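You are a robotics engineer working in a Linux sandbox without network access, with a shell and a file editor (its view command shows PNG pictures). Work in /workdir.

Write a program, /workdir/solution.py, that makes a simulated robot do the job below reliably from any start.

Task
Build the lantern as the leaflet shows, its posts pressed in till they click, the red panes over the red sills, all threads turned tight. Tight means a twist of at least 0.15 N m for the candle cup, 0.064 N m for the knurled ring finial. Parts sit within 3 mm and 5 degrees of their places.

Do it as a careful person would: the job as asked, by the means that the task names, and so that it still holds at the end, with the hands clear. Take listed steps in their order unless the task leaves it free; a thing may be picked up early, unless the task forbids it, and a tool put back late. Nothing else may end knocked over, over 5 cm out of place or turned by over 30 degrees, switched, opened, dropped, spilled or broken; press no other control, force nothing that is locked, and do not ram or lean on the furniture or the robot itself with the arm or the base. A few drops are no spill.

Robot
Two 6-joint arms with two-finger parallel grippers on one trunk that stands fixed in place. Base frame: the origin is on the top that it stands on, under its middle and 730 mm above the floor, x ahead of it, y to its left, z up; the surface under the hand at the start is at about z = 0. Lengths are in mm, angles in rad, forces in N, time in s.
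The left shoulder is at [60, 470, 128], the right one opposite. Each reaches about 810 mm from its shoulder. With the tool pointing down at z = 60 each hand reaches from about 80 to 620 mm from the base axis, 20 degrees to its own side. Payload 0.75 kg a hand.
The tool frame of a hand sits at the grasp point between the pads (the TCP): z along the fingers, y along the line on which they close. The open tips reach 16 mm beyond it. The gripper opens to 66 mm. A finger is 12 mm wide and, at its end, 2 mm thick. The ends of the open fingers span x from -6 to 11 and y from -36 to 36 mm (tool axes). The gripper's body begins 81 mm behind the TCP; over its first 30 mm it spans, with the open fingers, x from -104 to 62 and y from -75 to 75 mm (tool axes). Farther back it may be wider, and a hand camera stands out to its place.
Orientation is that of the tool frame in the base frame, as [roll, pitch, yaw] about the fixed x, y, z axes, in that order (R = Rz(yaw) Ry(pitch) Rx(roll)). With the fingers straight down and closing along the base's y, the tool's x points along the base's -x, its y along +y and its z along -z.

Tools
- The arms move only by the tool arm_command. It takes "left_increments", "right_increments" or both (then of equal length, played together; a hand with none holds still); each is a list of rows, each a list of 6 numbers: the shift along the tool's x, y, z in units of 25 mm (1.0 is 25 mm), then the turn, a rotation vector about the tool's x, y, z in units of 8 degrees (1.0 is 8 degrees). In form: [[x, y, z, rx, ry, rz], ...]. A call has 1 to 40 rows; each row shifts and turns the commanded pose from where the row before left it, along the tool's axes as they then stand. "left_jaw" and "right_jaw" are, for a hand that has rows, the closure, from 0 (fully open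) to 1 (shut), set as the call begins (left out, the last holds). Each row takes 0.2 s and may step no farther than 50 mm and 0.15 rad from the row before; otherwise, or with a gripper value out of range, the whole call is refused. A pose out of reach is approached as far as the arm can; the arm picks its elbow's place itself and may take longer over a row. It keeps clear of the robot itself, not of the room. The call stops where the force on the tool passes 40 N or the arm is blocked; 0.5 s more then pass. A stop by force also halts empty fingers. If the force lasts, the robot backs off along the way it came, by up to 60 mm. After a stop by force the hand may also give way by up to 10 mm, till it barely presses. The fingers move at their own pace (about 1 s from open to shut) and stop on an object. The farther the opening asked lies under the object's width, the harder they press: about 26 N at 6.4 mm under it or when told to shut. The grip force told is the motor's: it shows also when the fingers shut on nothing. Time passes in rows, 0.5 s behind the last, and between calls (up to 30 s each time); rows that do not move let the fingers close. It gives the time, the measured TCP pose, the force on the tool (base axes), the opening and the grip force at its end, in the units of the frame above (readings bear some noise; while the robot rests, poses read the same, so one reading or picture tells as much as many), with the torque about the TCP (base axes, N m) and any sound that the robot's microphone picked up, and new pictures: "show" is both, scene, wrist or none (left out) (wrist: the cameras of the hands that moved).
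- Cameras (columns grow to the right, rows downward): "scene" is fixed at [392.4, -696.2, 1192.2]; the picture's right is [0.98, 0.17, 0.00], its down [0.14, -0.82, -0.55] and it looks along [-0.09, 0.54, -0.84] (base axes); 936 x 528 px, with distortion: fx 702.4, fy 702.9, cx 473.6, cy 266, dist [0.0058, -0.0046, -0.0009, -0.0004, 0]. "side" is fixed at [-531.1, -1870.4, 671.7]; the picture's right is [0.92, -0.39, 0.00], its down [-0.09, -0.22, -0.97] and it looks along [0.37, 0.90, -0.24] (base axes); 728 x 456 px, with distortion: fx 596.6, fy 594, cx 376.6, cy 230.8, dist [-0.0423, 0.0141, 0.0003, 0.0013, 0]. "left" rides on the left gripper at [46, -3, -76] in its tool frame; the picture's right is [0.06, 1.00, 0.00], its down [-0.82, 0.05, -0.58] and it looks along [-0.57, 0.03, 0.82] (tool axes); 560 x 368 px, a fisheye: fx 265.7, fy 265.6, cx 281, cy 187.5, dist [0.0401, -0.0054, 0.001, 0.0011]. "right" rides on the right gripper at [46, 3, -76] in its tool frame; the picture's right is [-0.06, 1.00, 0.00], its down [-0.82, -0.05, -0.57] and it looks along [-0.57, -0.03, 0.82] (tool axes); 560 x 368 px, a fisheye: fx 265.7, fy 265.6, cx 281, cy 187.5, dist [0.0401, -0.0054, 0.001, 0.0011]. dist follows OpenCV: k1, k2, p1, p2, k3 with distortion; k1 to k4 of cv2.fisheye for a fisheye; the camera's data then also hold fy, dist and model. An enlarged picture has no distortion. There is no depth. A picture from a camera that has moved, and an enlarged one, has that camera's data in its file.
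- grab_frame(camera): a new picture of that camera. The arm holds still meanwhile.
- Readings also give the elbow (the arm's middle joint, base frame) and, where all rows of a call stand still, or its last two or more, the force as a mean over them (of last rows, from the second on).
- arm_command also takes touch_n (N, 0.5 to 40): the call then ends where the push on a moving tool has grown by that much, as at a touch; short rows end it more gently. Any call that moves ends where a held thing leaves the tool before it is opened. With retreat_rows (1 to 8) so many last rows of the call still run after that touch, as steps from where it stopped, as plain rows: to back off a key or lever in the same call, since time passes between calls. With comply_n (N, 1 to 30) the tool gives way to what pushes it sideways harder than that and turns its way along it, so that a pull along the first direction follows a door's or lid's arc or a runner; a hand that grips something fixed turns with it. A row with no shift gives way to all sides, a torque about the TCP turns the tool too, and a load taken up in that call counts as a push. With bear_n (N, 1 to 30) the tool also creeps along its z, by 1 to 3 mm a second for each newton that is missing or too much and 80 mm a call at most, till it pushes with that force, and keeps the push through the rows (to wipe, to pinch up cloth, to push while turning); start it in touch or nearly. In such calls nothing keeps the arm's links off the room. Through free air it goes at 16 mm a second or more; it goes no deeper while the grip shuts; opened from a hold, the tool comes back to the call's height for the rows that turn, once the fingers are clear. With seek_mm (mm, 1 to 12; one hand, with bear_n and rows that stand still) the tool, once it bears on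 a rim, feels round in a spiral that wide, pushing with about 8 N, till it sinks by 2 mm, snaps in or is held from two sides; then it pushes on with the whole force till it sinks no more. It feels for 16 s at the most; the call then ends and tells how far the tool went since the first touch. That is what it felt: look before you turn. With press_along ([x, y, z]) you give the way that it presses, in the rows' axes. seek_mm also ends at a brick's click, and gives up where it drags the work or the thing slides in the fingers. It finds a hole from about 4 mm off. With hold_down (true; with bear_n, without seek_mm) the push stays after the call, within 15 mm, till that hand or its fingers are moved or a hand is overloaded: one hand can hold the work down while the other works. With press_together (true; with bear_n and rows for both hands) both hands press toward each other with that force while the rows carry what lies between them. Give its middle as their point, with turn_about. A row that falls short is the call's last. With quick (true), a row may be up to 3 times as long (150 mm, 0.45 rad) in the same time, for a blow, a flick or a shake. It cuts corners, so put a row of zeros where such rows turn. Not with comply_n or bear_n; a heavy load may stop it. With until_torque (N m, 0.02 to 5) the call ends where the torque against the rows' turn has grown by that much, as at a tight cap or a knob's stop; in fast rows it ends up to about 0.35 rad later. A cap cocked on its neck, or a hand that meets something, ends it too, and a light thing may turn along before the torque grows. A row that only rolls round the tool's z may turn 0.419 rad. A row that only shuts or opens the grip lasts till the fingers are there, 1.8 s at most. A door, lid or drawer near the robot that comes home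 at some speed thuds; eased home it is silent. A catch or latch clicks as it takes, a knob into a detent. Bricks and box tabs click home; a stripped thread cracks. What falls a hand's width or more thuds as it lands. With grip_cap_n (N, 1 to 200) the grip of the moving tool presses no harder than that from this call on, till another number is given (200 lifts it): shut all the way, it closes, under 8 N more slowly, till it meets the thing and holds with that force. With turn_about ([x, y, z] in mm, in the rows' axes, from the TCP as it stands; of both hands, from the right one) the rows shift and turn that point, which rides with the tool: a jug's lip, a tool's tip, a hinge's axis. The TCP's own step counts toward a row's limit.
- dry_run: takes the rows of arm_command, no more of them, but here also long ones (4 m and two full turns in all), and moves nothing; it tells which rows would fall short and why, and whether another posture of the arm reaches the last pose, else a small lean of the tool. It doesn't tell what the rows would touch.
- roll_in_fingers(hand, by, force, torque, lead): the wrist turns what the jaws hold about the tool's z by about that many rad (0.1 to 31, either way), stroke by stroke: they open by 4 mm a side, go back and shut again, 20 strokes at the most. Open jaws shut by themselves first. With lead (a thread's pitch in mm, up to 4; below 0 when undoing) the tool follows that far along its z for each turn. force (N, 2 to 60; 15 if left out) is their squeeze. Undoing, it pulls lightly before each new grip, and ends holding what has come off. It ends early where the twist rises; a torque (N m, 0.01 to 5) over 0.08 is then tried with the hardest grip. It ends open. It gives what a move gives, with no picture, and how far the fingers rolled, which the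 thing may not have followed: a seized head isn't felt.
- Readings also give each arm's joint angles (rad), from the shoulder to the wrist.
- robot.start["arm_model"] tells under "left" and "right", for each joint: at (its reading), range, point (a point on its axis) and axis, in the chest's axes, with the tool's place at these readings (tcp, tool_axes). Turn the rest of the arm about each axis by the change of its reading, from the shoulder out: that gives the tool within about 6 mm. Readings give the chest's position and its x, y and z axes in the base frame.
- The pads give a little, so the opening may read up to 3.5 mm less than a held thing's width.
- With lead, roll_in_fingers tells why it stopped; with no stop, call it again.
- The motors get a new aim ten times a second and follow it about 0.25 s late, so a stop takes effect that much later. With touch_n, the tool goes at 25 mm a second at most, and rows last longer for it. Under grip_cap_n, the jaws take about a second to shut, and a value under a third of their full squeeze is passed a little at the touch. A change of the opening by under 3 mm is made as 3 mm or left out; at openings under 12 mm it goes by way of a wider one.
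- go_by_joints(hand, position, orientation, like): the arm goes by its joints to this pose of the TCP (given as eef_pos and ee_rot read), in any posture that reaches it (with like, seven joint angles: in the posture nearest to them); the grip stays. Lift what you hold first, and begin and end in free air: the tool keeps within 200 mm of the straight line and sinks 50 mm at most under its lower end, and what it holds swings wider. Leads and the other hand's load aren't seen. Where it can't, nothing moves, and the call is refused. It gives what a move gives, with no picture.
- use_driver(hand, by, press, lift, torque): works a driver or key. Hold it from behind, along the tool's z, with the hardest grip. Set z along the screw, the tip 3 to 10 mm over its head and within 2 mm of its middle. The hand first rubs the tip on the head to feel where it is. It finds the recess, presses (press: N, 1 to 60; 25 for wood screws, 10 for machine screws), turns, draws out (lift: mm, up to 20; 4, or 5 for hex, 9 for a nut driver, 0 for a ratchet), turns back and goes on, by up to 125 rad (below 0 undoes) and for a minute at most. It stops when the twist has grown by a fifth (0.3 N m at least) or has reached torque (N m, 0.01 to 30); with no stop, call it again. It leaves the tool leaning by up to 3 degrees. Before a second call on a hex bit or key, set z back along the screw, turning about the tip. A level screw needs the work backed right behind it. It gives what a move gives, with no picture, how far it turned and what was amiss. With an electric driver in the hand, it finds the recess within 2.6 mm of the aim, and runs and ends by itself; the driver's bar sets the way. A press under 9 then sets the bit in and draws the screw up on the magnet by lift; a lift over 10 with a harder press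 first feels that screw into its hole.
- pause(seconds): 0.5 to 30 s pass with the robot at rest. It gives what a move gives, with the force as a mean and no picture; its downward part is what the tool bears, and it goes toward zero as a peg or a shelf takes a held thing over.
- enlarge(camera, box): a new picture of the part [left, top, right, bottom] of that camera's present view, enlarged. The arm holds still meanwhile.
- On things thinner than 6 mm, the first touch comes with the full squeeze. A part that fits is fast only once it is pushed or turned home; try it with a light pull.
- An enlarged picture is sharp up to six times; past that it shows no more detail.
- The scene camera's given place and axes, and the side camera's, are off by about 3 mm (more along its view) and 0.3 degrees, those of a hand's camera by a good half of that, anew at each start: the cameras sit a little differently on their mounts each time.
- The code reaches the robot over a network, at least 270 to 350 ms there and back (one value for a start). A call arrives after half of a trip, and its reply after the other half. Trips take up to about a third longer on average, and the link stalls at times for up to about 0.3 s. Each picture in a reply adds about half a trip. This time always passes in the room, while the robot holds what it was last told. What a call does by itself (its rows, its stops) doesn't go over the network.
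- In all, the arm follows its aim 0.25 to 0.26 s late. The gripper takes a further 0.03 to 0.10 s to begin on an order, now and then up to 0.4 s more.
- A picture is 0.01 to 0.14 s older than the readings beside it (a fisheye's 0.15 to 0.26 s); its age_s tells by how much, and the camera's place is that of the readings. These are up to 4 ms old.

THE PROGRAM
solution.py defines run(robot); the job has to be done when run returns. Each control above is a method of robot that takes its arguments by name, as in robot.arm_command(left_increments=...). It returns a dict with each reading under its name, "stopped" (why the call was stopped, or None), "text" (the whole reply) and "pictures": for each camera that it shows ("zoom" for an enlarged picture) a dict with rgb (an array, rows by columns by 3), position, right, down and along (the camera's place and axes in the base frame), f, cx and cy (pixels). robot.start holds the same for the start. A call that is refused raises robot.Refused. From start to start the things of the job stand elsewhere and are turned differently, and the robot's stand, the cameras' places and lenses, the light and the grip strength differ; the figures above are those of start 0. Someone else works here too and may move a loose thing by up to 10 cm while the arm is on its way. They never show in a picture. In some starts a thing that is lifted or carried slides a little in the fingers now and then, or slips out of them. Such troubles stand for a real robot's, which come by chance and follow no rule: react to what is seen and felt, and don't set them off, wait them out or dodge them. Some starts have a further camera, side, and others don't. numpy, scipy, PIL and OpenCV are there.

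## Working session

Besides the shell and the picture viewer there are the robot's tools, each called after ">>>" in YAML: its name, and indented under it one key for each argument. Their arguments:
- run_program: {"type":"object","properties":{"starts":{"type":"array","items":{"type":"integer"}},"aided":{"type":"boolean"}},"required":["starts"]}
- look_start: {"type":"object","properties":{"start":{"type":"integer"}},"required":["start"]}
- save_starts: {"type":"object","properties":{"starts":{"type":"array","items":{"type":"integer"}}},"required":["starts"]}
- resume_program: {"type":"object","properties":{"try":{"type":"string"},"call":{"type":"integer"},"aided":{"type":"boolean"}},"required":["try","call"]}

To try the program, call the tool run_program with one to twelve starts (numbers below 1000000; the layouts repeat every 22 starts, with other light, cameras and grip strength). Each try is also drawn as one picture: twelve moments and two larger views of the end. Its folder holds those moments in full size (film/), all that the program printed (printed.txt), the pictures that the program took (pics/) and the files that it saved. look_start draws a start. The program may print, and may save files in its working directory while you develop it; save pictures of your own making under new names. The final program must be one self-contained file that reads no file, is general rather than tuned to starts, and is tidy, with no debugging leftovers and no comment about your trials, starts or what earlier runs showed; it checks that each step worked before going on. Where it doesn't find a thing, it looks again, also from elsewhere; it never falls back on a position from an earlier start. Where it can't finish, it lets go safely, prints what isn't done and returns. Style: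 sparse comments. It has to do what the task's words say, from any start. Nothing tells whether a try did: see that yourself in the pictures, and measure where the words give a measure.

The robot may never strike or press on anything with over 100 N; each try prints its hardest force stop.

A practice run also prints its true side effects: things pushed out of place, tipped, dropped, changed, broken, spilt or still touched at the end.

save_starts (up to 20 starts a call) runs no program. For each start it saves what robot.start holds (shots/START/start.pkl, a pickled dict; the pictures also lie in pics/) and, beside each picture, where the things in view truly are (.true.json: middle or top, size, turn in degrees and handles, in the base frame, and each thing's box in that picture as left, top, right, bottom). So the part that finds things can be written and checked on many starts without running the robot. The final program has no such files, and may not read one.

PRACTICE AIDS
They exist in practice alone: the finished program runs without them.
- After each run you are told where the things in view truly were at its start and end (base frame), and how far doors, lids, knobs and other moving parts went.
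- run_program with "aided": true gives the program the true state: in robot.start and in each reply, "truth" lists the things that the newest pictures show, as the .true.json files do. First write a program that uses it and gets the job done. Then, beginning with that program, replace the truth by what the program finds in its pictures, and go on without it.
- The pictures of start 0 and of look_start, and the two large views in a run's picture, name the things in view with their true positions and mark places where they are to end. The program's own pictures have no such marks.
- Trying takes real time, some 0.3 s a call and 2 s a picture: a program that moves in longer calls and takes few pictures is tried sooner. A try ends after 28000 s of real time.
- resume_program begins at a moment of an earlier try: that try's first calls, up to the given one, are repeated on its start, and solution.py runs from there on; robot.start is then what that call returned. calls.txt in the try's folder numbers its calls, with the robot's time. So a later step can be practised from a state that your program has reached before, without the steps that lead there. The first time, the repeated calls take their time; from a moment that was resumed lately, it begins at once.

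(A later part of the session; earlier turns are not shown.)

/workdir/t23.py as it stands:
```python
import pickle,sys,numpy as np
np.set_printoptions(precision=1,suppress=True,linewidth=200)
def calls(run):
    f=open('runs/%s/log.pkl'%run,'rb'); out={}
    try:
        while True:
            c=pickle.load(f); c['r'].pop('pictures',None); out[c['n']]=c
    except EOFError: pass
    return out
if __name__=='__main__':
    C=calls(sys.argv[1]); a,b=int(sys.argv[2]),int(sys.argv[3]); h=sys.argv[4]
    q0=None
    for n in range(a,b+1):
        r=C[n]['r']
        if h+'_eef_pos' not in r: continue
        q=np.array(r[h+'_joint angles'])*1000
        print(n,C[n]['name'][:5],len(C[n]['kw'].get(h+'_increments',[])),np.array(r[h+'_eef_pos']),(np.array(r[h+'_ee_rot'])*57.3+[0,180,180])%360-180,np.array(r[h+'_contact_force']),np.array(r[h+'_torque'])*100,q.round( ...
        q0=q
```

```bash
cd /workdir && cat src/f_kinds.py src/g_bench.py src/h_find.py
```

```text
# ---------------------------------------------------------------- how each kind of part is gripped

UNFIT = 100.0


class Kind:
    """A kind of part: the ways, (tilt, roll), in which it may be laid down, and others in which it may lie.

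    grips: (width, yaws, contacts, cost), where cost(lean, contact) rates a grip for placing.
    spin: how far it may roll unseen."""

    def __init__(self, shape, turns, safe, likely, *grips, spin=0.0):
        def ways(tilts, step):
            return [rz(yaw * DEG) @ rx(tilt * DEG) @ rz(roll * DEG) for tilt, roll in tilts
                    for yaw in range(0, 360 if tilt % 180 else 360 // turns, step)]

        self.spin = covariance(spin * np.eye(6)[5])
        self.shape, self.turns, self.grips = shape, pose(rz(around(turns))), []
        self.lies, self.rests = ways(safe, 45), ways(safe + likely, 15)
        for width, yaws, contacts, cost in grips:
            for yaw, lean in grid(yaws, range(-170, 181, 10)):
                for contact in contacts:
                    G = pose(down(yaw * DEG, lean * DEG), contact) @ shift(-PAD)
                    P, half = apply(inv(G), shape.points), EY * (width / 2 + 1)
                    room = PALM.distance(P, 9) - 6, FINGERS[0].distance(P - half, 9), FINGERS[1].distance(P + half, 9)
                    if np.min(room) > 0 and cost(lean, contact) < np.inf:
                        self.grips.append((G, width, cost(lean, contact)))


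def prefer(value, best, low, high, rate):
    return rate * abs(value - best) if low <= value <= high else UNFIT


def on_axis(*heights):
    return [(0, 0, z) for z in heights]


POSTS = Kind(POST, 6, [(0, 0), (90, 0)], [(80, 0), (100, 0)],
             (18.4, [30], on_axis(102, 80, 56, 32),
              lambda lean, at: prefer(lean, 20, 0, 60, 0.1) + prefer(at[2], 102, 50, 110, 0.05)), spin=0.3)
PANES = Kind(PANE, 2, [(90, 90)],
             [(0, 0), (20, 0), (40, 90), (52, 90), (65, 68), (65, 90), (65, 112), (78, 90), (90, 68)],
             (2, [90], [(0, y, z) for y in (-12, 0, 12) for z in (91, 50, 15)],
              lambda lean, at: prefer(lean, 10, -60, 60, 0.03) + prefer(at[2], 91, 80, 100, 0) + abs(at[1]) / 12),
             (58, [0], on_axis(90, 50, 25),
              lambda lean, at: 9 + prefer(lean, 20, -60, 70, 0.03) + prefer(at[2], 90, 80, 100, 0)),
             (58, [0], [(-6.5, 0, z) for z in (50, 25)], lambda lean, at: UNFIT if 70 <= lean <= 110 else np.inf))
CUPS = Kind(CUP, 24, [(0, 0), (48, 0)], [(180, 0)],
            (44.4, [0], on_axis(22), lambda lean, at: prefer(lean, 10, -40, 50, 0.05)))
CANDLES = Kind(CANDLE, 24, [(0, 0), (90, 0)], [(180, 0)],
               (36, [0], on_axis(32, 12),
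                lambda lean, at: prefer(lean, 20, -60, 70, 0.04) + prefer(at[2], 32, 30, 40, 0)))
RINGS = Kind(RING, 6, [(0, 0)], [],
             (11.35, [0], [(0, side * SILL_CIRCLE, 6.5) for side in (1, -1)],
              lambda lean, at: prefer(lean, 10, -40, 50, 0.05)))
DOMES = Kind(DOME, 6, [(0, 0)], [(8, 0)],
             (23.8, [0, 20, 40], on_axis(77), lambda lean, at: prefer(lean, 25, -30, 80, 0.04)))
FINIALS = Kind(FINIAL, 2, [(0, 0), (104, 0), (97, 35), (97, -35)], [(88, 90)],
               (24.2, range(0, 180, 15), on_axis(8), lambda lean, at: prefer(lean, 45, -30, 95, 0.03)),
               (28.4, [90], [(0, y, 28) for y in (-2, 2)], lambda lean, at: UNFIT), spin=0.3)


# ---------------------------------------------------------------- the bench: what stands where, and ways round it

FAR, UNSEEN_HEIGHT = 45.0, 135.0
ROOM = blocks_shape(500, ((-900, 900), (-900, 900), (-80, -BOARD_TOP)), ((400, 500), (-900, 900), (-20, 1000)),
                    ((315, 400), (-900, 310), (290, 400)), ((-900, 900), (580, 680), (-20, 1000)),
                    ((-900, -192), (536, 600), (332, 384)),
                    [(x, y, z) for x, z in ((176, -10), (325, 262), (380, 262), (380, -10)) for y in (-235, 235)])
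MAST = blocks_shape(500, np.vstack([polygon(58, 8), polygon(58, 8, 110), polygon(40, 8, 700, at=(-60, 0, 0))]))
PEDESTAL = blocks_shape(500, np.vstack([polygon(108, 8, z) for z in (0, 20)]), ((-205, -70), (-50, 50), (0, 70)),
                        np.vstack([polygon(66, 8, z) for z in (0, 165)]))
# Balls (x, y, z, r) on a hand and at its arm's foot, which the robot keeps apart by its own readings.
HAND_GUARD, FOOT_GUARD = (np.vstack([balls, np.multiply(balls, [1, -1, 1, 1])]) for balls in (
    [(0, 34, -30, 42), (-3, 34, -83, 58), (42, 13, -120, 46), (-84, 41, -123, 17)],
    [(36, 24, 54, 65), (-19, 31, 57, 72)]))
SIGHT = polar(1, -17 * DEG)[[1, 2, 0]]


class Thing:
    """A thing at pose T, if that is known.

    firm: it may serve as a landmark; sunk: how deep it stands in a rack;
    last: where it was lost; home: where it was taken from."""

    def __init__(self, name, shape, T=None, kind=None, firm=False, sunk=0.0):
        self.name, self.shape, self.T, self.kind, self.firm, self.sunk = name, shape, T, kind, firm, sunk
        self.placed, self.last, self.home = False, None, None

    def lose(self):
        self.T, self.last, self.firm = None, self.centre, False

    @property
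    def figure(self):
        """Its shape without what depends on how far it has been screwed."""
        return KNURL if self.shape is FINIAL else self.shape

    @property
    def spin(self):
        """The covariance of a roll about its own axis that may have gone unseen."""
        return self.kind.spin * (self.kind is not POSTS or self.T[2, 2] < 0.9)

    @property
    def centre(self):
        return apply(self.T, self.shape.middle)

    @property
    def corners(self):
        return apply(self.T, self.shape.corners)


def kit_at(T):
    """The board with the things that have set places on it."""
    things = [Thing('board', BOARD, T, firm=True), Thing('base', BASE, T @ pose(rz(30 * DEG)), firm=True)]
    for x, y in POST_HOLES:
        things.append(Thing('post', POST, T @ pose(rz(30 * DEG), (x, y, 0)), POSTS, True, POST_RACK[4]))
    for x, y in PANE_SLOTS:
        things.append(Thing('pane', PANE, T @ pose(ry(-1.5 * DEG), (x, y, 0)), PANES, False, PANE_RACK[4]))
    return things


def models(things):
    return [(t.shape, t.T) for t in things]


def find_kit(view):
    """Where the board lies."""
    starts = shift(grid((300, 400), (-70, 40, 150), [BOARD_TOP]))
    fits = [Fit(view, models(kit_at(T)), T, (40, 40, 3, 0.004, 0.004, 0.12), effort=0) for T in starts]
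    T = max(fits, key=lambda fit: fit.score).T
    return Fit(view, models(kit_at(T)), T, (6, 6, 5, 0.005, 0.005, 0.015)).T


def fit_widely(view, things, frame, sigma, wider, others, enough):
    """A fit within sigma or, if that is poor and this clearly better, one within a wider spread."""
    fit = Fit(view, things, frame, sigma, others)
    if fit.count > 15 and (fit.score < enough or fit.proof < 0.2):
        wide = Fit(view, things, frame, wider, others)
        return wide if wide.proof > 0.35 and wide.score + wide.proof > fit.score + fit.proof + 0.12 else fit
    return fit


def strain(Q, slack=0.0):
    """How awkward each posture is; endless where it passes the joints' limits by more than slack."""
    room = np.minimum(Q - JOINT_LOW, JOINT_HIGH - Q)
    cost = 30 * (np.maximum(0.3 - room, 0) ** 2).sum(-1) + 0.6 * Q[..., 3] ** 2 + 0.3 * Q[..., 5] ** 2
    return np.where(room.min(-1) > -slack, cost, np.inf)


def cheapest(bounds, price, most=np.inf):
    """The lowest price and its index; prices are dear to work out, and none lies under its bound."""
    best = most, None
    for i in np.argsort(bounds):
        if bounds[i] >= best[0]:
            break
        cost = price(i)
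        best = (cost, i) if cost < best[0] else best
    return best


def arc(a, b):
    return norm((b - a) * [400, 500, 350, 120, 200, 80])


class Bench:
    def __init__(self, robot):
        self.robot, self.things, self.heard = robot, [], set()
        self.arms = [Arm(robot, name, self.heard) for name in ('left', 'right')]
        self.random = np.random.default_rng(0)

    def other(self, arm):
        return self.arms[arm is self.arms[0]]

    def free_arm(self, at):
        """The arm to look at a place with."""
        arm = self.arms[int(at[1] < 0)]
        return self.other(arm) if arm.held else arm

    def standing(self, but=()):
        """All things whose place is known; those in a hand go with it."""
        for arm in self.arms:
            if arm.held:
                arm.held.T = arm.tool() @ arm.hold
        return [t for t in self.things if t.T is not None and t not in but]

    # ------------------------------------------------------------ looking

    def picture(self, arm, points=None):
        """A picture from a hand, enlarged round some points if they are given."""
        arm.lens.T = arm.tool() @ arm.camera_on_tool()
        if points is None:
            view = View(self.robot.grab_frame(camera=arm.name)['pictures'][arm.name])
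        else:
            view = View(self.robot.enlarge(camera=arm.name, box=arm.lens.box(points))['pictures']['zoom'])
        view.T, view.arm = arm.lens.T, arm
        view.blockers = [(s, inv(view.T) @ T, 1.5) for s, T in arm.parts()[3:] + self.other(arm).parts()]
        return view

    def look(self, arm, points=None, marks=None):
        """A picture whose camera has been placed by the things that stand firm in it."""
        view = self.picture(arm, points)
        marks = marks or [t for t in self.standing() if t.firm]
        frame, spread, others = shift(arm.tool()[:3, 3]), 1.5 * arm.spread(), models(self.standing(marks))
        fit = fit_widely(view, models(marks), frame, spread, 2 * spread, others, 0.6 if points is None else 0.75)
        view.placed = fit.sound and fit.count > 40
        view.cov = carry(fit.cov if view.placed else spread, frame, np.eye(4))
        if view.placed:
            view.T = inv(fit.M) @ view.T
            arm.learn(view.T, fit.info)
        return view

    def vantage(self, arm, points, distance=220, rise=60 * DEG, company=None, shun=(), doubt=np.eye(3)):
        """Takes a hand's camera to where it sees these points well, if it is not at such a place already.

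        It avoids looking from the side of the places in shun, or along a direction in which doubt passes 1."""
        centre = points.mean(0)
        yaw, lean, far = grid(np.arange(-90, 91, 15) * DEG, np.arange(-60, 91, 15) * DEG, (0.85, 1, 1.25, 1.6)).T
        T = pose(down(yaw + heading(centre - arm.chain.shoulder), lean), centre)
        Q = np.vstack([arm.q, arm.solve(T @ shift(-arm.mount[:3, 3] - distance * far[:, None] * SIGHT))])
        eyes = apply(arm.tool(Q), arm.mount[:3, 3])
        sight = unit(centre - eyes)
        bounds = strain(Q) + 3 * np.abs(np.log(norm(centre - eyes) / distance)) + arc(arm.q, Q) / 400
        bounds += 10 * (np.arcsin(-sight[:, 2]) - rise) ** 2
        bounds += sum(8 * np.maximum(np.abs(sight @ unit(centre - eye)) - 0.6, 0) for eye in shun)
        bounds -= 3 * np.log(np.minimum((sight @ np.linalg.inv(doubt) * sight).sum(1), 1))
        if any(t.T is None for t in self.things):
            bounds[arm.tool(Q)[:, 2, 3] < UNSEEN_HEIGHT] = np.inf
        bounds[0] += -1 if sight[0] @ arm.tool()[:3, :3] @ SIGHT > np.cos(13 * DEG) else np.inf
        screens = self.other(arm).parts() + models(t for t in self.standing() if norm(t.centre - centre) > 1)

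        def price(i):
            if self.clearance(arm, Q[i], company=company).min() < (16 if i == 0 else 22):
                return np.inf
            hidden = [s.hides(apply(inv(U), eyes[i]), apply(inv(U), points), -1) for s, U in screens]
            return bounds[i] - 5 * np.log(1 - 0.98 * np.any(hidden, 0).mean())

        best = cheapest(bounds, price)[1]
        if best is None:
            raise Trouble('no place to look from')
        if best:
            self.travel(arm, Q[best], jaw=None if arm.held else JAW)

    def face(self, arm, corners, distance, rise, shun=()):
        """Takes a hand's camera to where it sees a thing's broad side."""
        self.vantage(arm, corners, distance, rise, shun=shun, doubt=np.cov(corners.T) / 400 + np.eye(3) / 2)

    # ------------------------------------------------------------ keeping clear

    def clearance(self, arm, Q, opening=None, but=(), company=None, laden=True):
        """The room round the arm at each set of joint angles; company stands in for the other arm."""
        Q, other = np.reshape(Q, (-1, 6)), self.other(arm)
        parts = arm.parts(Q, opening) + ([(arm.held.shape, arm.tool(Q) @ arm.hold)] if arm.held and laden else [])
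        P = np.concatenate([apply(T, shape.points) for shape, T in parts], 1)
        berth = np.repeat([12, 10, 5, 0, 0, 0][:len(parts)], [len(shape.points) for shape, T in parts])
        hand = berth < 10
        least = UPPER_ARM.distance(apply(inv(parts[0][1]), P[:, hand]).reshape(-1, 3), FAR).reshape(len(Q), -1).min(1)
        apart = norm(apply(inv(arm.foot) @ arm.chain.fk(Q), HAND_GUARD[:, :3])[:, :, None] - FOOT_GUARD[:, :3])
        least = np.minimum(least, 0.7 * (apart - HAND_GUARD[:, 3:] - FOOT_GUARD[:, 3]).min((1, 2)))
        obstacles = models(self.standing([*but, arm.held, other.held])) + [(ROOM, self.things[0].T), (MAST, np.eye(4))]
        obstacles += [(PEDESTAL, a.foot) for a in self.arms]
        for shape, T in obstacles + (other.bulk() if company is None else company):
            near = norm(P - apply(T, shape.middle)) < norm(shape.high - shape.middle) + FAR
            near &= hand | (shape is not PEDESTAL)
            if near.any():
                d = np.full(near.shape, 2 * FAR)
                d[near] = shape.distance(apply(inv(T), P[near]), FAR + 12)
                least = np.minimum(least, (d - berth).min(1))
        return np.minimum(least, FAR)

    def route(self, arm, goal, opening=None, margin=20):
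        """A path of joint angles from here to the goal that keeps clear of everything, or None."""
        ends = np.array([arm.q, goal])
        openings = {arm.opening, arm.opening if opening is None else opening}

        def room(Q):
            return np.min([self.clearance(arm, Q, o) for o in openings], 0)

        tips, tight = arm.tool(ends)[:, :3, 3], room(ends)

        def free(a, b):
            Q = np.linspace(a, b, int(arc(a, b) / 16) + 2)
            for part in (Q[2::5], Q):
                needed = (tight - 1.5 + 0.15 * norm(arm.tool(part)[:, None, :3, 3] - tips)).min(1)
                if len(part) and (room(part) < np.minimum(margin, needed)).any():
                    return False
            return True

        if free(*ends):
            return [goal]
        trees = [[[ends[0]]], [[ends[1]]]]
        for attempt in range(160):
            tree, rest = trees[attempt % 2], trees[1 - attempt % 2]
            branch = tree[self.random.integers(len(tree))] if attempt > 20 else tree[0]
            wide = min(1.0, attempt // 2 / 20)
            rise = shift(EZ * self.random.uniform(40, 110)) @ arm.tool(branch[-1])
            via = arm.solve(rise) + wide * self.random.normal(size=6) * [0.25, 0.15, 0.25, 0.2, 0.3, 0.4]
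            via = np.clip(via, JOINT_LOW, JOINT_HIGH)
            if free(branch[-1], via):
                tree.append(branch + [via])
                for other in sorted(rest, key=lambda b: arc(b[-1], via))[:3]:
                    if free(via, other[-1]):
                        path = tree[-1] + other[::-1]
                        return (path[::-1] if attempt % 2 else path)[1:]

    def travel(self, arm, goal, jaw=None, insist=True):
        """Takes an arm through free air to these joint angles; the other one makes way if it has to."""
        other = self.other(arm)
        arm.bias = np.eye(4)
        path = self.route(arm, goal, jaw)
        if path is None and insist:
            self.park(other)
            path = self.route(arm, goal, jaw)
        path = path or self.route(arm, goal, jaw, 8)
        if path is None:
            raise Trouble('no clear way for the %s arm' % arm.name)
        arm.follow(path, jaw=jaw)

    def park(self, arm):
        at = np.array([350, np.sign(arm.chain.shoulder[1]) * 340, 270])
        goal = arm.solve(pose(down(heading(at - arm.chain.shoulder), 15 * DEG), at))
        if arc(arm.q, goal) > 40:
            self.travel(arm, goal, insist=False)

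    def make_way(self, arm, Q):
        """Parks the other arm if it is where this one is going to be."""
        other = self.other(arm)
        if self.clearance(other, other.q, company=[p for q in Q for p in arm.bulk(q)]).min() < 16:
            self.park(other)


# ---------------------------------------------------------------- finding loose parts

CELL = 90.0
CELLS = grid(np.arange(30, 650, CELL), np.arange(-585, 650, CELL), [0])
LOOKOUTS = np.array([(440, 420, 0), (250, 440, 0), (170, 290, 0), (200, 70, 0), (170, -120, 0), (190, -350, 0),
                     (420, -330, 0), (400, -60, 0), (400, 140, 0), (420, 560, 0), (300, -520, 0), (60, 100, 0)], float)
FLOWERS = np.vstack([polygon(14.5, 16)[:, ::-1] + EZ * z for z in (27.8, 72.2)])  # by turns on and between the petals


def shows_pane(view, T):
    """Any bare corner fits a pane's outline, so its face has to be red or else to bear the dark flowers."""
    red, green, _ = view.tones(apply(T, FLOWERS))
    return np.median(red - green) > 0.65 or np.median(red[1::2] - red[::2]) > 0.07


def slide_scores(view, shape, T, slides, spread):
    """How well a shape's outline fits, in its poorer directions above all, at each of many shifts."""
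    size = shape.size * view.scale(T[:3, 3])
    P, D, weight = outline(view, shape, T, (), max(3, size / 16), bare=True)
    uv, _, normal = normals(view, P, D)
    slant = heading(normal)
    slopes = np.array([view.project(P + e) - view.project(P - e) for e in (EX, EY)], np.float32) / 2
    u, v = np.moveaxis((uv + 0.5).astype(np.float32) + np.tensordot(slides[:, :2].astype(np.float32), slopes, 1), -1, 0)
    u, v = np.clip(u, 0, view.size[0] - 1).astype(int), np.clip(v, 0, view.size[1] - 1).astype(int)
    met = edge_maps(view, spread)[np.round(slant * 8 / np.pi).astype(int) % 8, v, u] / 100
    sectors = weight[:, None] * np.cos(slant[:, None] - around(4) / 2) ** 8
    return np.sqrt(np.maximum(met @ (sectors / (sectors.sum(0) + 1)), 0)).mean(1) ** 2


class Finder(Bench):
    def ground(self, p):
        """The height of what a thing at p would lie on."""
        at, tiers = apply(inv(self.things[0].T), p)[..., :2], ((0, 0, *BOARD.high[:2], BOARD_TOP), POST_RACK, PANE_RACK)
        return sum(height * (np.abs(at - [x, y]) < [dx, dy]).all(-1) for x, y, dx, dy, height in tiers)

    def screens(self, but=()):
        """All known solids that may stand between a camera and the table."""
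        fixed = [(ROOM, self.things[0].T), (MAST, np.eye(4))] + [(PEDESTAL, a.foot) for a in self.arms]
        return models(self.standing(but)) + fixed

    def in_sight(self, view, P, but=()):
        eye = view.T[:3, 3]
        seen = view.inside(view.project(P), 6) & (unit(P - eye) @ view.T[:3, 2] > 0.4) & (norm(P - eye) < 560)
        for shape, T in self.screens(but) + [(s, view.T @ U) for s, U, _ in view.blockers]:
            if seen.any():
                seen[seen] = ~shape.hides(apply(inv(T), eye), apply(inv(T), P[seen]), 0)
        return seen

    def lying_way(self, thing, R, at, ground):
        """The pose in which a thing rests, turned by R, with its middle over a point."""
        return pose(R, np.r_[(at - R @ thing.shape.middle)[:2], ground - (thing.shape.corners @ R[2]).min()])

    def resting_poses(self, view, thing, places, width):
        """Poses in which a thing may rest within squares round some places; those that best suit a picture first."""
        shape, found = thing.shape, []
        for at in places:
            step = max(shape.size / 40, 2.2 / view.scale(at))
            slides = grid(*[np.arange(-width / 2, width / 2, step)] * 2, [0])
            spots = (at + slides) * [1, 1, 0]
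            slides = slides[self.in_sight(view, spots + np.outer(self.ground(spots) + 15, EZ), [thing])]
            spread = next((s for s in (2.5, 4, 6) if step * view.scale(at) < s), 10)
            for ground in np.unique(self.ground(at + slides)):
                some = slides[self.ground(at + slides) == ground]
                for R in thing.kind.rests:
                    T = self.lying_way(thing, R, at, ground)
                    scores = slide_scores(view, shape, T, some, spread)
                    found.append((scores.max(), shift(some[scores.argmax()]) @ T))
        return [T for _, T in sorted(found, key=lambda f: -f[0])[:80]]

    def guesses(self, view, thing, poses, crowd=4):
        """Fits of a thing from some of these poses, at most crowd of them at one place; the best first."""
        shape, fits, others = thing.shape, [], self.screens([thing])
        for T in poses:
            frame = T @ shift(shape.middle)
            near = [f.frame for f in fits if norm(f.frame[:3, 3] - frame[:3, 3]) < shape.size / 2]
            if len(fits) < 14 and len(near) < crowd and sum(F[:3, 2] @ T[:3, 2] > 0 for F in near) < 0.7 * crowd:
                sight = pose(pointing(apply(inv(frame), view.T[:3, 3])))
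                propped = carry([0, 0, shape.size / 20, 0, 0, 0], sight, np.eye(4))
                cov = covariance((3, 3, 3, 0.1, 0.1, 0.12)) + thing.kind.spin + propped
                fits.append(Fit(view, [(shape, T)], frame, cov, others, effort=0))
        fits = [f for f in fits if f.count > 15 and not self.taken(f.centre)]
        return sorted((f for f in fits if shape is not PANE or shows_pane(view, f.T)), key=lambda f: -f.merit)

    def closer(self, arm, thing, T):
        """Fits of a thing near pose T in an enlarged picture."""
        at = apply(T, thing.shape.middle)
        view = self.picture(arm, at + np.vstack([1.3 * (apply(T, thing.shape.corners) - at), polygon(40, 8)]))
        return self.guesses(view, thing, [T] + self.resting_poses(view, thing, [at], 30), 8)

    def taken(self, at, height=20):
        return any(t.kind and norm((t.centre - at) / [20, 20, height]) < 1 for t in self.standing())

    def hunches(self, arm, view, thing):
        """Likely finds of a thing in a hand's picture that also stand up in enlarged ones."""
        tried, found = [], []
        for guess in self.guesses(view, thing, self.resting_poses(view, thing, CELLS, CELL)):
            if guess.proof > 0.33 and len(tried) < 2 and all(norm(guess.centre - p) > 20 for p in tried):
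                tried.append(guess.centre)
                fits = self.closer(arm, thing, guess.T)
                if fits and fits[0].merit > 0.45:
                    found.append((thing, fits))
        return found

    def agreed(self, thing, first, second):
        """Of the fits in two pictures, the one that holds best in both: its merit and the pose that they agree on."""
        found, others = [], self.screens([thing])
        for fits, view in ((first, second[0].view), (second, first[0].view)):
            for fit in fits[:3]:
                frame = fit.T @ shift(thing.shape.middle)
                cov = carry(4 * fit.cov, fit.frame, frame) + covariance(np.repeat([1.5, 0.015], 3))
                again = Fit(view, [(thing.shape, fit.T)], frame, cov, others)
                found.append(((fit.merit + again.merit) / 2, again.T))
        return max(found, key=lambda f: f[0])

    def confirm(self, arm, thing, hunches):
        """Accepts a find if it is borne out from another side."""
        hunch = hunches[0]
        if self.taken(hunch.centre):
            return
        self.face(arm, apply(hunch.T, thing.shape.corners), 240, 55 * DEG, [hunch.view.T[:3, 3]])
        self.look(arm)
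        fits = self.closer(arm, thing, hunch.T)
        merit, T = self.agreed(thing, hunches, fits) if fits else (0, None)
        if merit > (0.75 if self.taken(hunch.centre, 45) else 0.5):
            thing.T, thing.sunk = T, 0.0

    def search(self, things, near=None):
        """Looks over the table from one place after another till these things are found."""
        lookouts = LOOKOUTS if near is None else [near * [1, 1, 0], *LOOKOUTS[np.argsort(norm(LOOKOUTS - near))]]
        for rise in (75 * DEG, 50 * DEG):
            for at in lookouts:
                missing = [thing for thing in things if thing.T is None]
                if not missing:
                    return
                arm = self.free_arm(at)
                with suppress(Trouble):
                    self.vantage(arm, polygon(60, 8, 20, at=at), 290, rise)
                    view = self.look(arm)
                    hunches = [hunch for thing in missing for hunch in self.hunches(arm, view, thing)]
                    for thing, hunch in sorted(hunches, key=lambda h: -h[1][0].merit):
                        if thing.T is None:
                            self.confirm(arm, thing, hunch)
```

```bash
cd /workdir && cat exp16.py exp12.py devtools.py rec.py; cat sim.py
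```

```text
STOP=99; LIMIT=6000
_sills=Job.sort_sills
Job.sort_sills=lambda s:_sills(s) if s.first_red is None else None
_mount=Job.mount; MIS=[]; DROP=[]
def mount(s,*a):
    try: return _mount(s,*a)
    except Trouble as e: MIS.append('%d:%s'%(REC[0]._n,str(e).replace('the ','')[:40])); raise
Job.mount=mount
def tell(name):
    r=REC[0].grab_frame(camera='scene')
    log('TRUTH',[(t['name'],np.round(t['centre']).tolist(),t.get('tilt')) for t in r.get('truth',[]) if name in t['name']])
_fetch=Job.fetch
def fetch(s,parts,seat):
    _fetch(s,parts,seat)
    if DROP:
        DROP.pop(); arm=s.holder(); far=s.rng.choice([0,25,60]); name=arm.held.name.split()[-1]
        way=unit((seat.poses[0][:3,3]-arm.held.centre)*[1,1,0]+polar(60,s.rng.uniform(0,7)))
        T=shift(way*(far+4)+EZ*far*.6)@arm.tool()
        if s.clearance(arm,arm.solve(T))[0]<3: T=shift(EZ*far*.6+way*4)@arm.tool()
        with suppress(Trouble): arm.slide(T)
        log('DROP',arm.held.name,far,arm.held.centre.round())
        arm.grip(spare(arm.opening,10))
        try: arm.grip(0)
        finally: tell(name)
Job.fetch=fetch
def body(robot):
    failed=[]
    if STATE: j=restore()
    else:
        j=Job(robot); j.done=0; j.loose=[]; j.ready_finial=j.ready_cup=dict; j.prepare(); j.rng=np.random.default_rng(int(abs(robot.start['left_eef_pos'][0])*10))
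        checkpoint(j,'survey')
    try:
        for k,step in enumerate(j.steps()):
            if j.done<=k<14 and k>1:
                log('STEP',k,step[0])
                DROP[:]=[1]*(k in (4,6,7,9,11,12,13))
                try: j.persist(j.mount,*step,tries=5)
                except Trouble as e:
                    failed.append(step[0]); log('FAILED',step[0],e); j.stand_back()
                    if len(failed)>1 or step[0] in ('post','crown ring','dome'): break
                j.done=k+1; checkpoint(j,step[0])
        j.stand_back()
    finally: print('FAILED' if failed else 'OK',failed,j.done,'; '.join(MIS))

STOP=99; LIMIT=14000
_sills=Job.sort_sills
Job.sort_sills=lambda s:_sills(s) if s.first_red is None else None
_mount=Job.mount; MIS=[]
def mount(s,*a):
    try: return _mount(s,*a)
    except Trouble as e: MIS.append('%d:%s'%(REC[0]._n,str(e).replace('the ',''))); raise
Job.mount=mount
def body(robot):
    failed=[]
    if STATE: j=restore()
    else:
        j=Job(robot); j.done=0; j.prepare()
        for t in j.loose: log('FOUND',t.name,None if t.T is None else (t.centre.round(),round(np.arccos(np.clip(t.T[2,2],-1,1))/DEG)))
        checkpoint(j,'survey')
    try:
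        for k,step in enumerate(j.steps()):
            if j.done<=k<STOP:
                if step[0]=='candle' and failed: continue
                log('STEP',k,step[0])
                try: j.persist(j.mount,*step)
                except Trouble as e:
                    failed.append(step[0]); log('FAILED',step[0],e); j.stand_back()
                    if len(failed)>1 or step[0] in ('post','crown ring','dome'): break
                j.done=k+1; checkpoint(j,step[0])
        j.stand_back()
    finally: print('FAILED' if failed else 'OK',failed,j.done,'; '.join(MIS))

# ======================================================================== DEV
import resource, time, pickle, base64, zlib, sys, traceback, io
np.set_printoptions(precision=2,suppress=True,linewidth=220)
LOG=open('log.txt','w'); REC=[None]; STATE=None; T0=time.time()
def log(*a):
    print('[%d]'%(REC[0]._n if REC[0] else -1),*a,file=LOG,flush=True)
def fmt(d): return np.round(np.r_[d[:3],d[3:]/DEG],1)
_look=Bench.look
def look(self,arm,points=None,marks=None):
    T0=arm.tool(); v=_look(self,arm,points,marks)
    log('  look',arm.name,'zoom' if points is not None else '','%.2f/%.2f'%(LASTFIT[0].score,LASTFIT[0].proof),'' if v.placed else 'UNPLACED','corr',fmt(gap(T0,arm.tool())),'sd',fmt(np.sqrt(np.diag(carry(v.cov,np.eye(4),shift(T0[:3,3]))))))
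    v.log[1]=v.T; return v
Bench.look=look
NAMES={id(v):k for k,v in list(globals().items()) if isinstance(v,(Shape,Kind))}
NAMES[id(FINGERS[0])]='FINGERS[0]'; NAMES[id(FINGERS[1])]='FINGERS[1]'
LASTFIT=[None]; FITS=[]; QUIET=[]; VIEWS=[]
_fit=Fit.__init__
def fit_init(self,view,things,*a,**k):
    _fit(self,view,things,*a,**k); views=[view]; LASTFIT[0]=self
    if len(things)==1 and hasattr(views[0],'n') and not QUIET and sys._getframe(2).f_code.co_name!='look':
        log('    fit',NAMES[id(things[0][0])],'score %.2f/%.2f n %d'%(self.score,self.proof,self.count),'x',fmt(self.x),'sd',fmt(np.sqrt(np.diag(self.cov))))
        FITS.append((views[-1].n,views[-1].T,NAMES[id(things[0][0])],self.T,self.score))
Fit.__init__=fit_init
def trace(cls,*names):
    for name in names:
        def wrap_(f,name=name):
            def g(self,*a,**k):
                t=time.process_time(); log('>',name,*[getattr(x,'name','') for x in a])
                try: return f(self,*a,**k)
                except Trouble as e: log('! trouble in',name,e); raise
                finally:
                    if time.process_time()-t>8: log('<',name,'cpu %.1f'%(time.process_time()-t))
            return g
        if hasattr(cls,name): setattr(cls,name,wrap_(getattr(cls,name)))
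trace(Bench,'travel','vantage'); trace(Hands,'take','bring','let_go','line_up','insert','lower','lay_out','set_down')
_settle=Arm.settle
def settle(self,T,point=PAD,*a,**k):
    n=REC[0]._n; r=_settle(self,T,point,*a,**k)
    log('   settle','calls',REC[0]._n-n,'left',fmt(gap(T@shift(point),self.tool()@shift(point)))); return r
Arm.settle=settle
_read=Arm.read
def read(self,reply):
    _read(self,reply)
    if reply.get('stopped') or reply.get('heard'): log('   !!',self.name,'stopped:',reply.get('stopped'),'heard:',reply.get('heard'))
Arm.read=read
_fw=fit_widely
def fit_widely(*a): LASTFIT[0]=_fw(*a); return LASTFIT[0]
_watch=Hands.watch
def watch(self,arm,seat):
    T=_watch(self,arm,seat); R=seat.poses[0][:3,:3] if arm.held.kind is PANES else np.eye(3); e=seat.error(T); P=carry(arm.hold_doubt,T,pose(R,T[:3,3]))
    log('  SEEN',arm.held.name,fmt(np.r_[e[:3]@R,e[3:]@R]),'+-',np.sqrt(np.diag(P))[:3].round(1),'from',(unit(T[:3,3]-self.other(arm).lens.T[:3,3])@R).round(1),'F',np.round(arm.reply[arm.name+'_contact_force']))
    return T
Hands.watch=watch
def logged(cls,name,show):
    f=getattr(cls,name)
    def g(self,*a,**k):
        r=f(self,*a,**k); log('  ='+name,*show(self,r,*a)); return r
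    setattr(cls,name,g)
trace(Job,'verify','sight_in','recover_part','face_wick','press_home','bear_down','screw_down','mount','sort_panes','sort_sills','ready_finial','ready_cup','track')
trace(Hands,'approach','hand_over','put_aside','free','withdraw'); trace(Finder,'search','confirm'); trace(Spanner,'tighten')
logged(Job,'sight_in',lambda s,r,t,seat,*a:(t.name,r,t.T is not None and fmt(seat.error(t.T))))
logged(Spanner,'measure',lambda s,r,*a:('%.2f'%r,))
logged(CupSpanner,'feel',lambda s,r,*a:('%.2f'%r,))
logged(Arm,'grip',lambda s,r,*a:(s.name,a,s.opening))
logged(Job,'redness',lambda s,r,*a:(r,))
logged(Job,'track',lambda s,r,*a:(fmt(gap(s.things[0].T@pose(rz(30*DEG)),s.base.T)),))
logged(Hands,'take',lambda s,r,t,arm,G,w:(t.name,arm.name,'lean %.0f'%(np.arccos(np.clip(-G[2,2],-1,1))/DEG),'w',arm.opening,'hold',fmt(gap(inv(G),arm.hold))))
logged(Spanner,'swing',lambda s,r,*a:('%.2f'%(s.arm.reply[s.arm.name+'_torque']+np.cross((s.arm.tool()[:3,3]-s.thing.centre)/1000,s.arm.reply[s.arm.name+'_contact_force']))[2],'w',s.arm.opening,np.round(s.arm.reply[s.arm.name+'_contact_force'])))
logged(CupSpanner,'stroke',lambda s,r,h:(r,'%.1f'%(s.yaws[0]-s.yaw),'lean %.0f'%(s.lean/DEG),'%.2f'%(s.idle(s.yaw)+s.TWIST)))
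logged(FinialSpanner,'stroke',lambda s,r,h:(r,'%.1f'%(s.yaws[0]-s.yaw),'lean %.0f'%(s.lean/DEG),'%d'%s.closing))
_lh=FinialSpanner.loop_heading
def loop_heading(s):
    QUIET.append(1); r=_lh(s); QUIET.pop(); log('  =lag','%.2f'%wrap((s.headings or [r])[-1]-r,np.pi)); return r
FinialSpanner.loop_heading=loop_heading
logged(Hands,'enters',lambda s,r,a,seat:(a.held.name,r))
def short(r): return [l for l in r['text'].split('\n') if not l.startswith(('right','chest','left','clock'))]
_pic=Bench.picture
def picture(self,arm,points=None):
    v=_pic(self,arm,points); v.n=REC[0]._n; v.log=[v.n,v.T,[(NAMES[id(s)],U,m) for s,U,m in v.blockers],[(t.name,NAMES[id(t.shape)],t.T,t.firm,t.placed) for t in self.standing()]]; VIEWS.append(v.log); return v
Bench.picture=picture
_g=Finder.guesses
def guesses(self,view,thing,*a):
    QUIET.append(1); r=_g(self,view,thing,*a); QUIET.pop()
    log('   guesses',thing.name,' '.join('%.2f/%.2f%s'%(f.proof,f.score,np.round(apply(f.T,thing.shape.middle)).astype(int).tolist()) for f in r[:2]))
    if r: FITS.append((view.n,view.T,NAMES[id(thing.shape)],r[0].T,r[0].score))
    return r
Finder.guesses=guesses
_ag=Finder.agreed
def agreed(self,thing,*a):
    QUIET.append(1); r=_ag(self,thing,*a); QUIET.pop(); log('  =agreed',thing.name,'%.2f'%r[0],apply(r[1],thing.shape.middle).round()); return r
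Finder.agreed=agreed
CLASSES={c.__name__:c for c in (Job,Arm,Chain,View,Thing,Seat)}
class Saver(pickle.Pickler):
    def persistent_id(self,o):
        if isinstance(o,Recorder): return 'REC[0]'
        if isinstance(o,(Shape,Kind)): return NAMES[id(o)]
        if isinstance(o,type) and o.__name__ in CLASSES: return o.__name__
        if isinstance(o,np.ndarray) and o.dtype==np.uint8 and o.size>9999: return 'None'
class Loader(pickle.Unpickler):
    def persistent_load(self,name): return eval(name)
def checkpoint(job,label):
    b=io.BytesIO(); Saver(b,2).dump(job); n=REC[0]._n
    open('cp_%d.txt'%n,'w').write(base64.b64encode(zlib.compress(b.getvalue())).decode()); log('CHECKPOINT',label,'cpu %.0f'%time.process_time(),'real %.0f'%(time.time()-T0),'rss',resource.getrusage(0).ru_maxrss//1024)
    pickle.dump((VIEWS,FITS),open('fits.pkl','wb'))
def restore(): return Loader(io.BytesIO(zlib.decompress(base64.b64decode(STATE[1])))).load()
def run(robot):
    robot=Recorder(robot); REC[0]=robot
    if STATE: robot._n=STATE[0]
    try: body(robot)
    except Exception: traceback.print_exc(file=LOG); LOG.flush(); print(traceback.format_exc()[-300:])
    pickle.dump((VIEWS,FITS),open('fits.pkl','wb')); log('cpu',time.process_time())

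LAST=[None]
class Recorder:
    def __init__(self, robot):
        import pickle
        self._r=robot; self.start=robot.start; self.Refused=robot.Refused; self._n=0; self._p=pickle
        self._f=open('log.pkl','wb'); self._dump('start',{},robot.start,0); self.note=None
    def _dump(self,name,kw,r,dt):
        r=dict(r)
        if r.get('pictures'):
            r['pictures']={c:{**p,'rgb':cv2.imencode('.jpg',np.ascontiguousarray(p['rgb'][...,::-1]),[cv2.IMWRITE_JPEG_QUALITY,97,cv2.IMWRITE_JPEG_SAMPLING_FACTOR,cv2.IMWRITE_JPEG_SAMPLING_FACTOR_444])[1].tobytes()} for c,p in r['pictures'].items()}
        self._p.dump(dict(n=self._n,name=name,kw=kw,r=r,dt=dt,note=getattr(self,'note',None) if self._n else None),self._f); self._f.flush()
    def __getattr__(self,name):
        if name=='note': return None
        f=getattr(self._r,name)
        def g(**kw):
            t=time.time()
            if t-T0>LIMIT: raise TimeoutError('time')
            r=f(**kw); self._n+=1; LAST[0]=r; self._dump(name,kw,r,time.time()-t); return r
        return g
"""kinematic dry run of the whole job, with perfect sight"""
from dev import *
def state(i):
    j=Job(Fake(start_of(i))); B=true_board(i); j.things=kit_at(B)+j.loose; j.base=j.things[1]; th=truth(i); rng=np.random.default_rng(i)
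    for thing,name in zip(j.loose,('dome','ring','candle','cup','finial')):
        tr=[t for t in th if t['name'].endswith(name)]; kind=thing.kind
        if tr: t=tr[0]; c=np.array(t['centre']); R=rz(t['yaw']*DEG if name!='candle' else (wrap(t['yaw']+45,180)-45)*DEG)@rx(t.get('tilt',0)*DEG)
        else: c=apply(B,[rng.uniform(-220,-110),rng.uniform(-140,120),12]); R=rz(rng.uniform(0,7))@rx(103*DEG)
        if name=='ring': R=B[:3,:3]@rz(30*DEG)
        T=pose(R,c-R@kind.shape.middle); T[2,3]=max(j.ground(c),3*(name=='dome'))-(kind.shape.corners@R[2]).min(); thing.T=T
    j.base.placed=True; j.first_red=0
    for k,t in enumerate(j.things[8:14]): t.name=['red pane','brass pane'][k>2]
    return j
class Refused(Exception): pass
Fake.Refused=Refused
def follow(self,path,pace=26,push=None,jaw=None,**k):
    self.q=np.array(path[-1]); self.opening=self.opening if jaw is None else jaw
    if push is not None: self.heard.add('snap')
    return True
def settle(self,T,point=PAD,above=0,**k): self.q=self.solve(shift(EZ*above)@T); return True
def grip(self,o,f=200): self.opening=o if o else W[0]-1.5 if sys._getframe(1).f_code.co_name!='press_home' else 5
def dip(self,d): self.q=self.solve(shift(-EZ*d)@self.tool())
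Arm.follow,Arm.settle,Arm.grip,Arm.dip=follow,settle,grip,dip; W=[0]; OUT=[]
class F:
    def __init__(s,T): s.T=T; s.score=s.proof=.9; s.count=99; s.placed=s.sound=True
Bench.look=lambda s,*a,**k:F(np.eye(4)); Hands.refit=lambda s,t,*a,**k:F(t.T); Hands.inspect=lambda s,arm,m=None:setattr(arm,'hold_doubt',s.slip(arm,1 if arm.opening<5 else .1)+covariance(np.repeat([1.2,.005],3)))
def look(s,arm,*a,**k): return F(arm.tool()@arm.mount)
def gauge(s,arm,view,noise,*a):
    P=arm.hold_doubt; arm.hold_doubt=P@np.linalg.solve(P+noise,noise); OUT[-1]+='.'; return True
Bench.look=look; Hands.gauge=gauge; Job.sight_in=lambda s,t,seat,*a:(setattr(t,'T',seat.nearest(t.T)),1)[1]
Job.track=Job.face_wick=Job.sort_sills=lambda s,*a:None
_take=Hands.take
def take(s,t,arm,G,w): W[0]=w; OUT.append('%s%d%s'%(arm.name[0],round(np.arccos(np.clip(-G[2,2],-1,1))/DEG),'e'*(w in(58,28.4)))); _take(s,t,arm,G,w)
Hands.take=take
def tighten(sp): OUT.append('(%s%d/%.1f)'%(sp.arm.name[0],round(sp.lean/DEG),np.ptp(sp.yaws))); sp.swing(sp.yaws[-1]); sp.job.withdraw(sp.arm); return sp.thing.kind is CUPS or close(sp)
def close(sp): sp.take_stance(sp.STEP); OUT.append('(%s%d'%(sp.arm.name[0],round(sp.lean/DEG))); sp.wrench(); OUT.append('%s)'%gap(sp.tools(sp.yaw,sp.lean),sp.arm.tool())[:3].round(1)); sp.job.withdraw(sp.arm); return True
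Spanner.tighten=tighten; CupSpanner.twist=lambda s,*a:0
_lg=Hands.let_go
def let_go(s,arm,seat):
    if arm.held.kind is PANES: OUT.append('v%d'%((arm.tool()@arm.hold)[2,3]-33.8))
    if not seat.final: OUT.append('@%s'%np.round(np.r_[(arm.tool()@arm.hold)[:3,3],(arm.tool()@arm.hold)[2,2]]))
    return _lg(s,arm,seat)
Hands.let_go=let_go
if __name__=='__main__':
  for i in map(int,sys.argv[1:]):
    j=state(i); OUT.clear(); t0=time.time()
    try:
        j.sockets=j.post_seats(); j.ready_finial(); j.ready_cup(); OUT.append('%.0fs'%(time.time()-t0))
        for step in j.steps(): OUT.append('|'); j.mount(*step)
        for a in j.arms: j.park(a)
    except Trouble as e:
        import traceback; OUT.append('TROUBLE %s %s'%(e,[f.name for f in traceback.extract_tb(e.__traceback__)][1:]))
    print('%2d'%i,' '.join(OUT).replace(' | ','|'),'%.0fs'%(time.time()-t0),flush=True)
```

```bash
cd /workdir && export OMP_NUM_THREADS=1 OPENBLAS_NUM_THREADS=1 && cat t26.py; cat t27.py; cat dev.py; (timeout 300 python sim.py 0 &) ; timeout 280 python sim.py 5; ls runs | tail -30
```

```text
from t23 import *
import re,glob,os
for d in sorted(sum([glob.glob('runs/%s*'%k) for k in ('012','013','016','017','018','020','025','026','027')],[])):
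    run=os.path.basename(d)
    if not os.path.exists(d+'/log.txt'): continue
    txt=open(d+'/log.txt').read()
    ev=[int(a) for a in re.findall(r'\[(\d+)\]\s+!! \w+ stopped.*held thing left',txt)]
    takes=[(int(a),b,c) for a,b,c in re.findall(r'\[(\d+)\] > take ([a-z ]+?) (left|right)',txt)]
    print(run,len(takes),'takes',end=' ')
    if ev: C=calls(run)
    for n in ev:
        t=[x for x in takes if x[0]<n][-1]; h=t[2]
        g=[m for m in range(t[0],n) if C[m]['kw'].get(h+'_jaw',0)==1]
        if not g: continue
        r=C[n]['r']; r0=C[g[0]]['r']
        print('\n    ',n,t[1],h,'calls after grip',n-g[0],'dt %.1f'%(r['clock']-r0['clock']),'moved',np.subtract(r[h+'_eef_pos'],r0[h+'_eef_pos']).round(),end='')
    print()
from runv import *
ims=[];labels=[]
for run,n in (('025_start0',233),('025_start3',253),('025_start8',618),('025_start5',599),('025_start4',752),('025_start5',502),('020_start61',640),('026_start80',497),('025_start2',304)):
    V=views(run); m=max(k for k in V if k<=n and not V[k].zoom); v=V[m]
    ims.append(draw(v,[(t.shape,t.T) for t in v.things],[],1,step=9,col=(0,255,0))); labels.append(run[1:3]+'/'+run[9:]+' %d'%m)
mont('v/a.png',ims,3,520,labels=labels)
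import glob,sys,json,pickle,time
from scipy import optimize,ndimage
for _f in sorted(glob.glob('/workdir/src/*.py')): exec(compile(open(_f).read(),_f,'exec'))
def rays(self, uv):
    uv = np.asarray(uv, float)
    flat = uv.reshape(-1, 1, 2)
    K = np.array([[self.f[0], 0, self.c[0]], [0, self.f[1], self.c[1]], [0, 0, 1]])
    if self.kind == 'fisheye':
        xy = cv2.fisheye.undistortPoints(flat, K, self.dist)
    else:
        xy = cv2.undistortPoints(flat, K, self.dist if self.kind else None)
    d = np.c_[xy.reshape(-1, 2), np.ones(len(flat))] @ self.T[:3, :3].T
    return unit(d).reshape(uv.shape[:-1] + (3,))

def on_plane(self, uv, z):
    d = self.rays(uv)
    return self.T[:3, 3] + d * ((z - self.T[2, 3]) / d[..., 2:])

View.rays,View.on_plane=rays,on_plane
from lg import *; from mont import *
np.set_printoptions(precision=2,suppress=True,linewidth=200)
def draw(view,things,others=(),k=1,crop=False,step=3,col=(255,255,0)):
    im=np.ascontiguousarray(view.rgb[...,::-1]); im=cv2.resize(im,None,fx=k,fy=k,interpolation=cv2.INTER_CUBIC); A=[]
    for s,T in things:
        P,D,w=outline(view,s,T,list(things)+list(others),step)
        if not len(P): continue
        uv=(view.project(P)+.5)*k-.5; A.append(uv)
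        for p in uv: cv2.circle(im,(int(p[0]*16),int(p[1]*16)),8,col,-1,cv2.LINE_AA,4)
    if crop and A:
        A=np.vstack(A); lo=np.maximum(A.min(0)-25,0).astype(int); hi=(A.max(0)+25).astype(int); im=im[lo[1]:hi[1],lo[0]:hi[0]]
    return im
def shapefit(make,p0,obs,free,iters=((6,2),(4,1.3),(3,.8),(3,.7)),psig=2.0,others=None):
    """obs: list of [view,T,sigma6]; joint fit of shape parameters and one pose a view"""
    p=dict(p0); n=len(free)
    for reach,width in iters:
        sh=make(**p); shs=[make(**{**p,k:p[k]+.05}) for k in free]; rows=[]
        for i,o in enumerate(obs):
            v,T,sg=o[:3]; eye=apply(inv(T),v.T[:3,3]); P,D,w=outline(v,sh,T,o[3] if len(o)>3 else (),4)
            S=sh.segments(eye); Po=apply(inv(T),P); A=S[:,:3]; d=S[:,3:6]-A
            t=np.clip(((Po[:,None]-A)*d).sum(2)/np.maximum((d*d).sum(1),1e-9),0,1); e=np.linalg.norm(A+t[...,None]*d-Po[:,None],axis=2)+(S[:,6]<=0)*9; ix=e.argmin(1); t=t[np.arange(len(ix)),ix][:,None]
            uv,al,no=normals(v,P,D); J=np.zeros((len(P),n+6*len(obs)))
            for j,s2 in enumerate(shs):
                S2=s2.segments(eye)[ix]; J[:,j]=((v.project(apply(T,S2[:,:3]*(1-t)+S2[:,3:6]*t))-uv)*no).sum(1)/.05
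            F=Fit.__new__(Fit); F.frame=shift(T[:3,3]); F.x=np.zeros(6)
            J[:,n+6*i:n+6*i+6]=F.slopes(v,P,no); rows.append((J,w)+edge_candidates(v,uv,al,no,reach))
        J,w,off,cl=(np.concatenate(v) for v in zip(*rows)); dx=np.zeros(J.shape[1]); sig=np.r_[[psig]*n,np.concatenate([np.maximum(o[2],1e-6) for o in obs])]
        for s in np.geomspace(width,.55*width,7):
            near=cl*np.exp(-.5*((off-(J@dx)[:,None])/s)**2)+1e-12; fo=near.sum(1); k=w*fo/(fo+.12)/(s*s*12)
            H=(J*k[:,None]).T@J+np.diag(sig**-2.); dx=np.linalg.solve(H,(k*(near*off).sum(1)/fo)@J)
        for j,k in enumerate(free): p[k]+=dx[j]
        for i,o in enumerate(obs): o[1]=moved(o[1],dx[n+6*i:n+6*i+6])
    sd=np.sqrt(np.diag(np.linalg.inv(H)))
    print(' '.join(f'{k}={p[k]:.2f}({sd[j]:.2f})' for j,k in enumerate(free)),'inl',(fo>.2).mean().round(2))
    return p
def truth(i):
    T={}
    for f in glob.glob(f'/workdir/shots/{i%22}/pics/*.true.json'):
        for t in json.load(open(f))['things']: T[(t['name'],tuple(t['centre']))]=t
    return list(T.values())
def true_board(i):
    th=truth(i); r=[t for t in th if t['name']=='crown ring'][0]; a=(r['yaw']+90)*DEG; B=pose(rz(a),np.array(r['centre'])+rz(a)@[-78,-178,-5]); B[2,3]=10
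    for _ in range(2):
        P=[];Q=[]
        for t in th:
            if 'post' in t['name']: c=np.array(POST_HOLES)
            elif 'pane' in t['name']: c=np.array(PANE_SLOTS)+[-0.6,0]
            else: continue
            l=apply(inv(B),t['centre'])[:2]; P.append(c[np.linalg.norm(c-l,axis=1).argmin()]); Q.append(t['centre'][:2])
        P=np.array(P,float);Q=np.array(Q); p=P-P.mean(0); q=Q-Q.mean(0); a=np.arctan2((p[:,0]*q[:,1]-p[:,1]*q[:,0]).sum(),(p*q).sum())
        B=pose(rz(a),np.r_[Q.mean(0)-rz(a)[:2,:2]@P.mean(0),10])
    return B
def rd(r,h): return pose(Rotation.from_euler('xyz',r[h+'_ee_rot']).as_matrix(),r[h+'_eef_pos'])

class Fake:
    def __init__(self,start): self.start=start
def start_of(i): return pickle.load(open(f'/workdir/shots/{i%22}/start.pkl','rb'))
def restore(run,n):
    import io,zlib,base64
    class L(pickle.Unpickler):
        def persistent_load(s,name): return None if name=='REC[0]' else eval(name)
    return L(io.BytesIO(zlib.decompress(base64.b64decode(open(rundir(run)+'/cp_%d.txt'%n).read())))).load()
def why(j,arm,q,opening,but):
    out=[]
    obs=[(t.name,t.shape,t.T) for t in j.standing(but)]+[('room',ROOM,j.things[0].T),('mast',MAST,np.eye(4))]+[('ped',PEDESTAL,a.foot) for a in j.arms]
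    for pn,(s,T) in zip(('up','fore','palm','f1','f2'),arm.parts(q,opening)):
        for name,sh,U in obs:
            if name=='ped' and pn in('up','fore'): continue
            out.append((round(float(sh.distance(apply(inv(U)@T,s.points),80).min()),1),pn,name))
    return sorted(out)[:2]
 0 3s|l20....... (l0/4.8)|r30...|l20...|l20...|l20...|l20...|l20...|l20...|l30..... v0|l50.... v6|l30.... v0|l60.... v11|r40.... v0|r60.... v11|l0...|l20...|r70....... (l0/4.8) (l0 [ 0.3 -0.4 -1.9]) 37s
 5 l100 @[194. -14.  14.  -0.] 56s|l10....... (l0/4.8)|r20...|l20...|l20...|l20...|l20...|l20...|l20...|l40.... v0|l60.... v11|r30.... v0|r50.... v6|r40.... v0|r50.... v6|l0...|l20...|r80....... (l30/2.2) (l20 [ 0.3 -0.4 -2.1]) 96s
025_start4
025_start5
025_start6
025_start7
025_start8
025_start9
026_start75
026_start76
026_start78
026_start79
026_start80
026_start82
026_start84
026_start87
026_start88
026_start90
026_start92
026_start93
027_start103
027_start105
027_start107
027_start108
027_start111
027_start113
027_start114
027_start94
027_start95
027_start96
027_start98
027_start99
```

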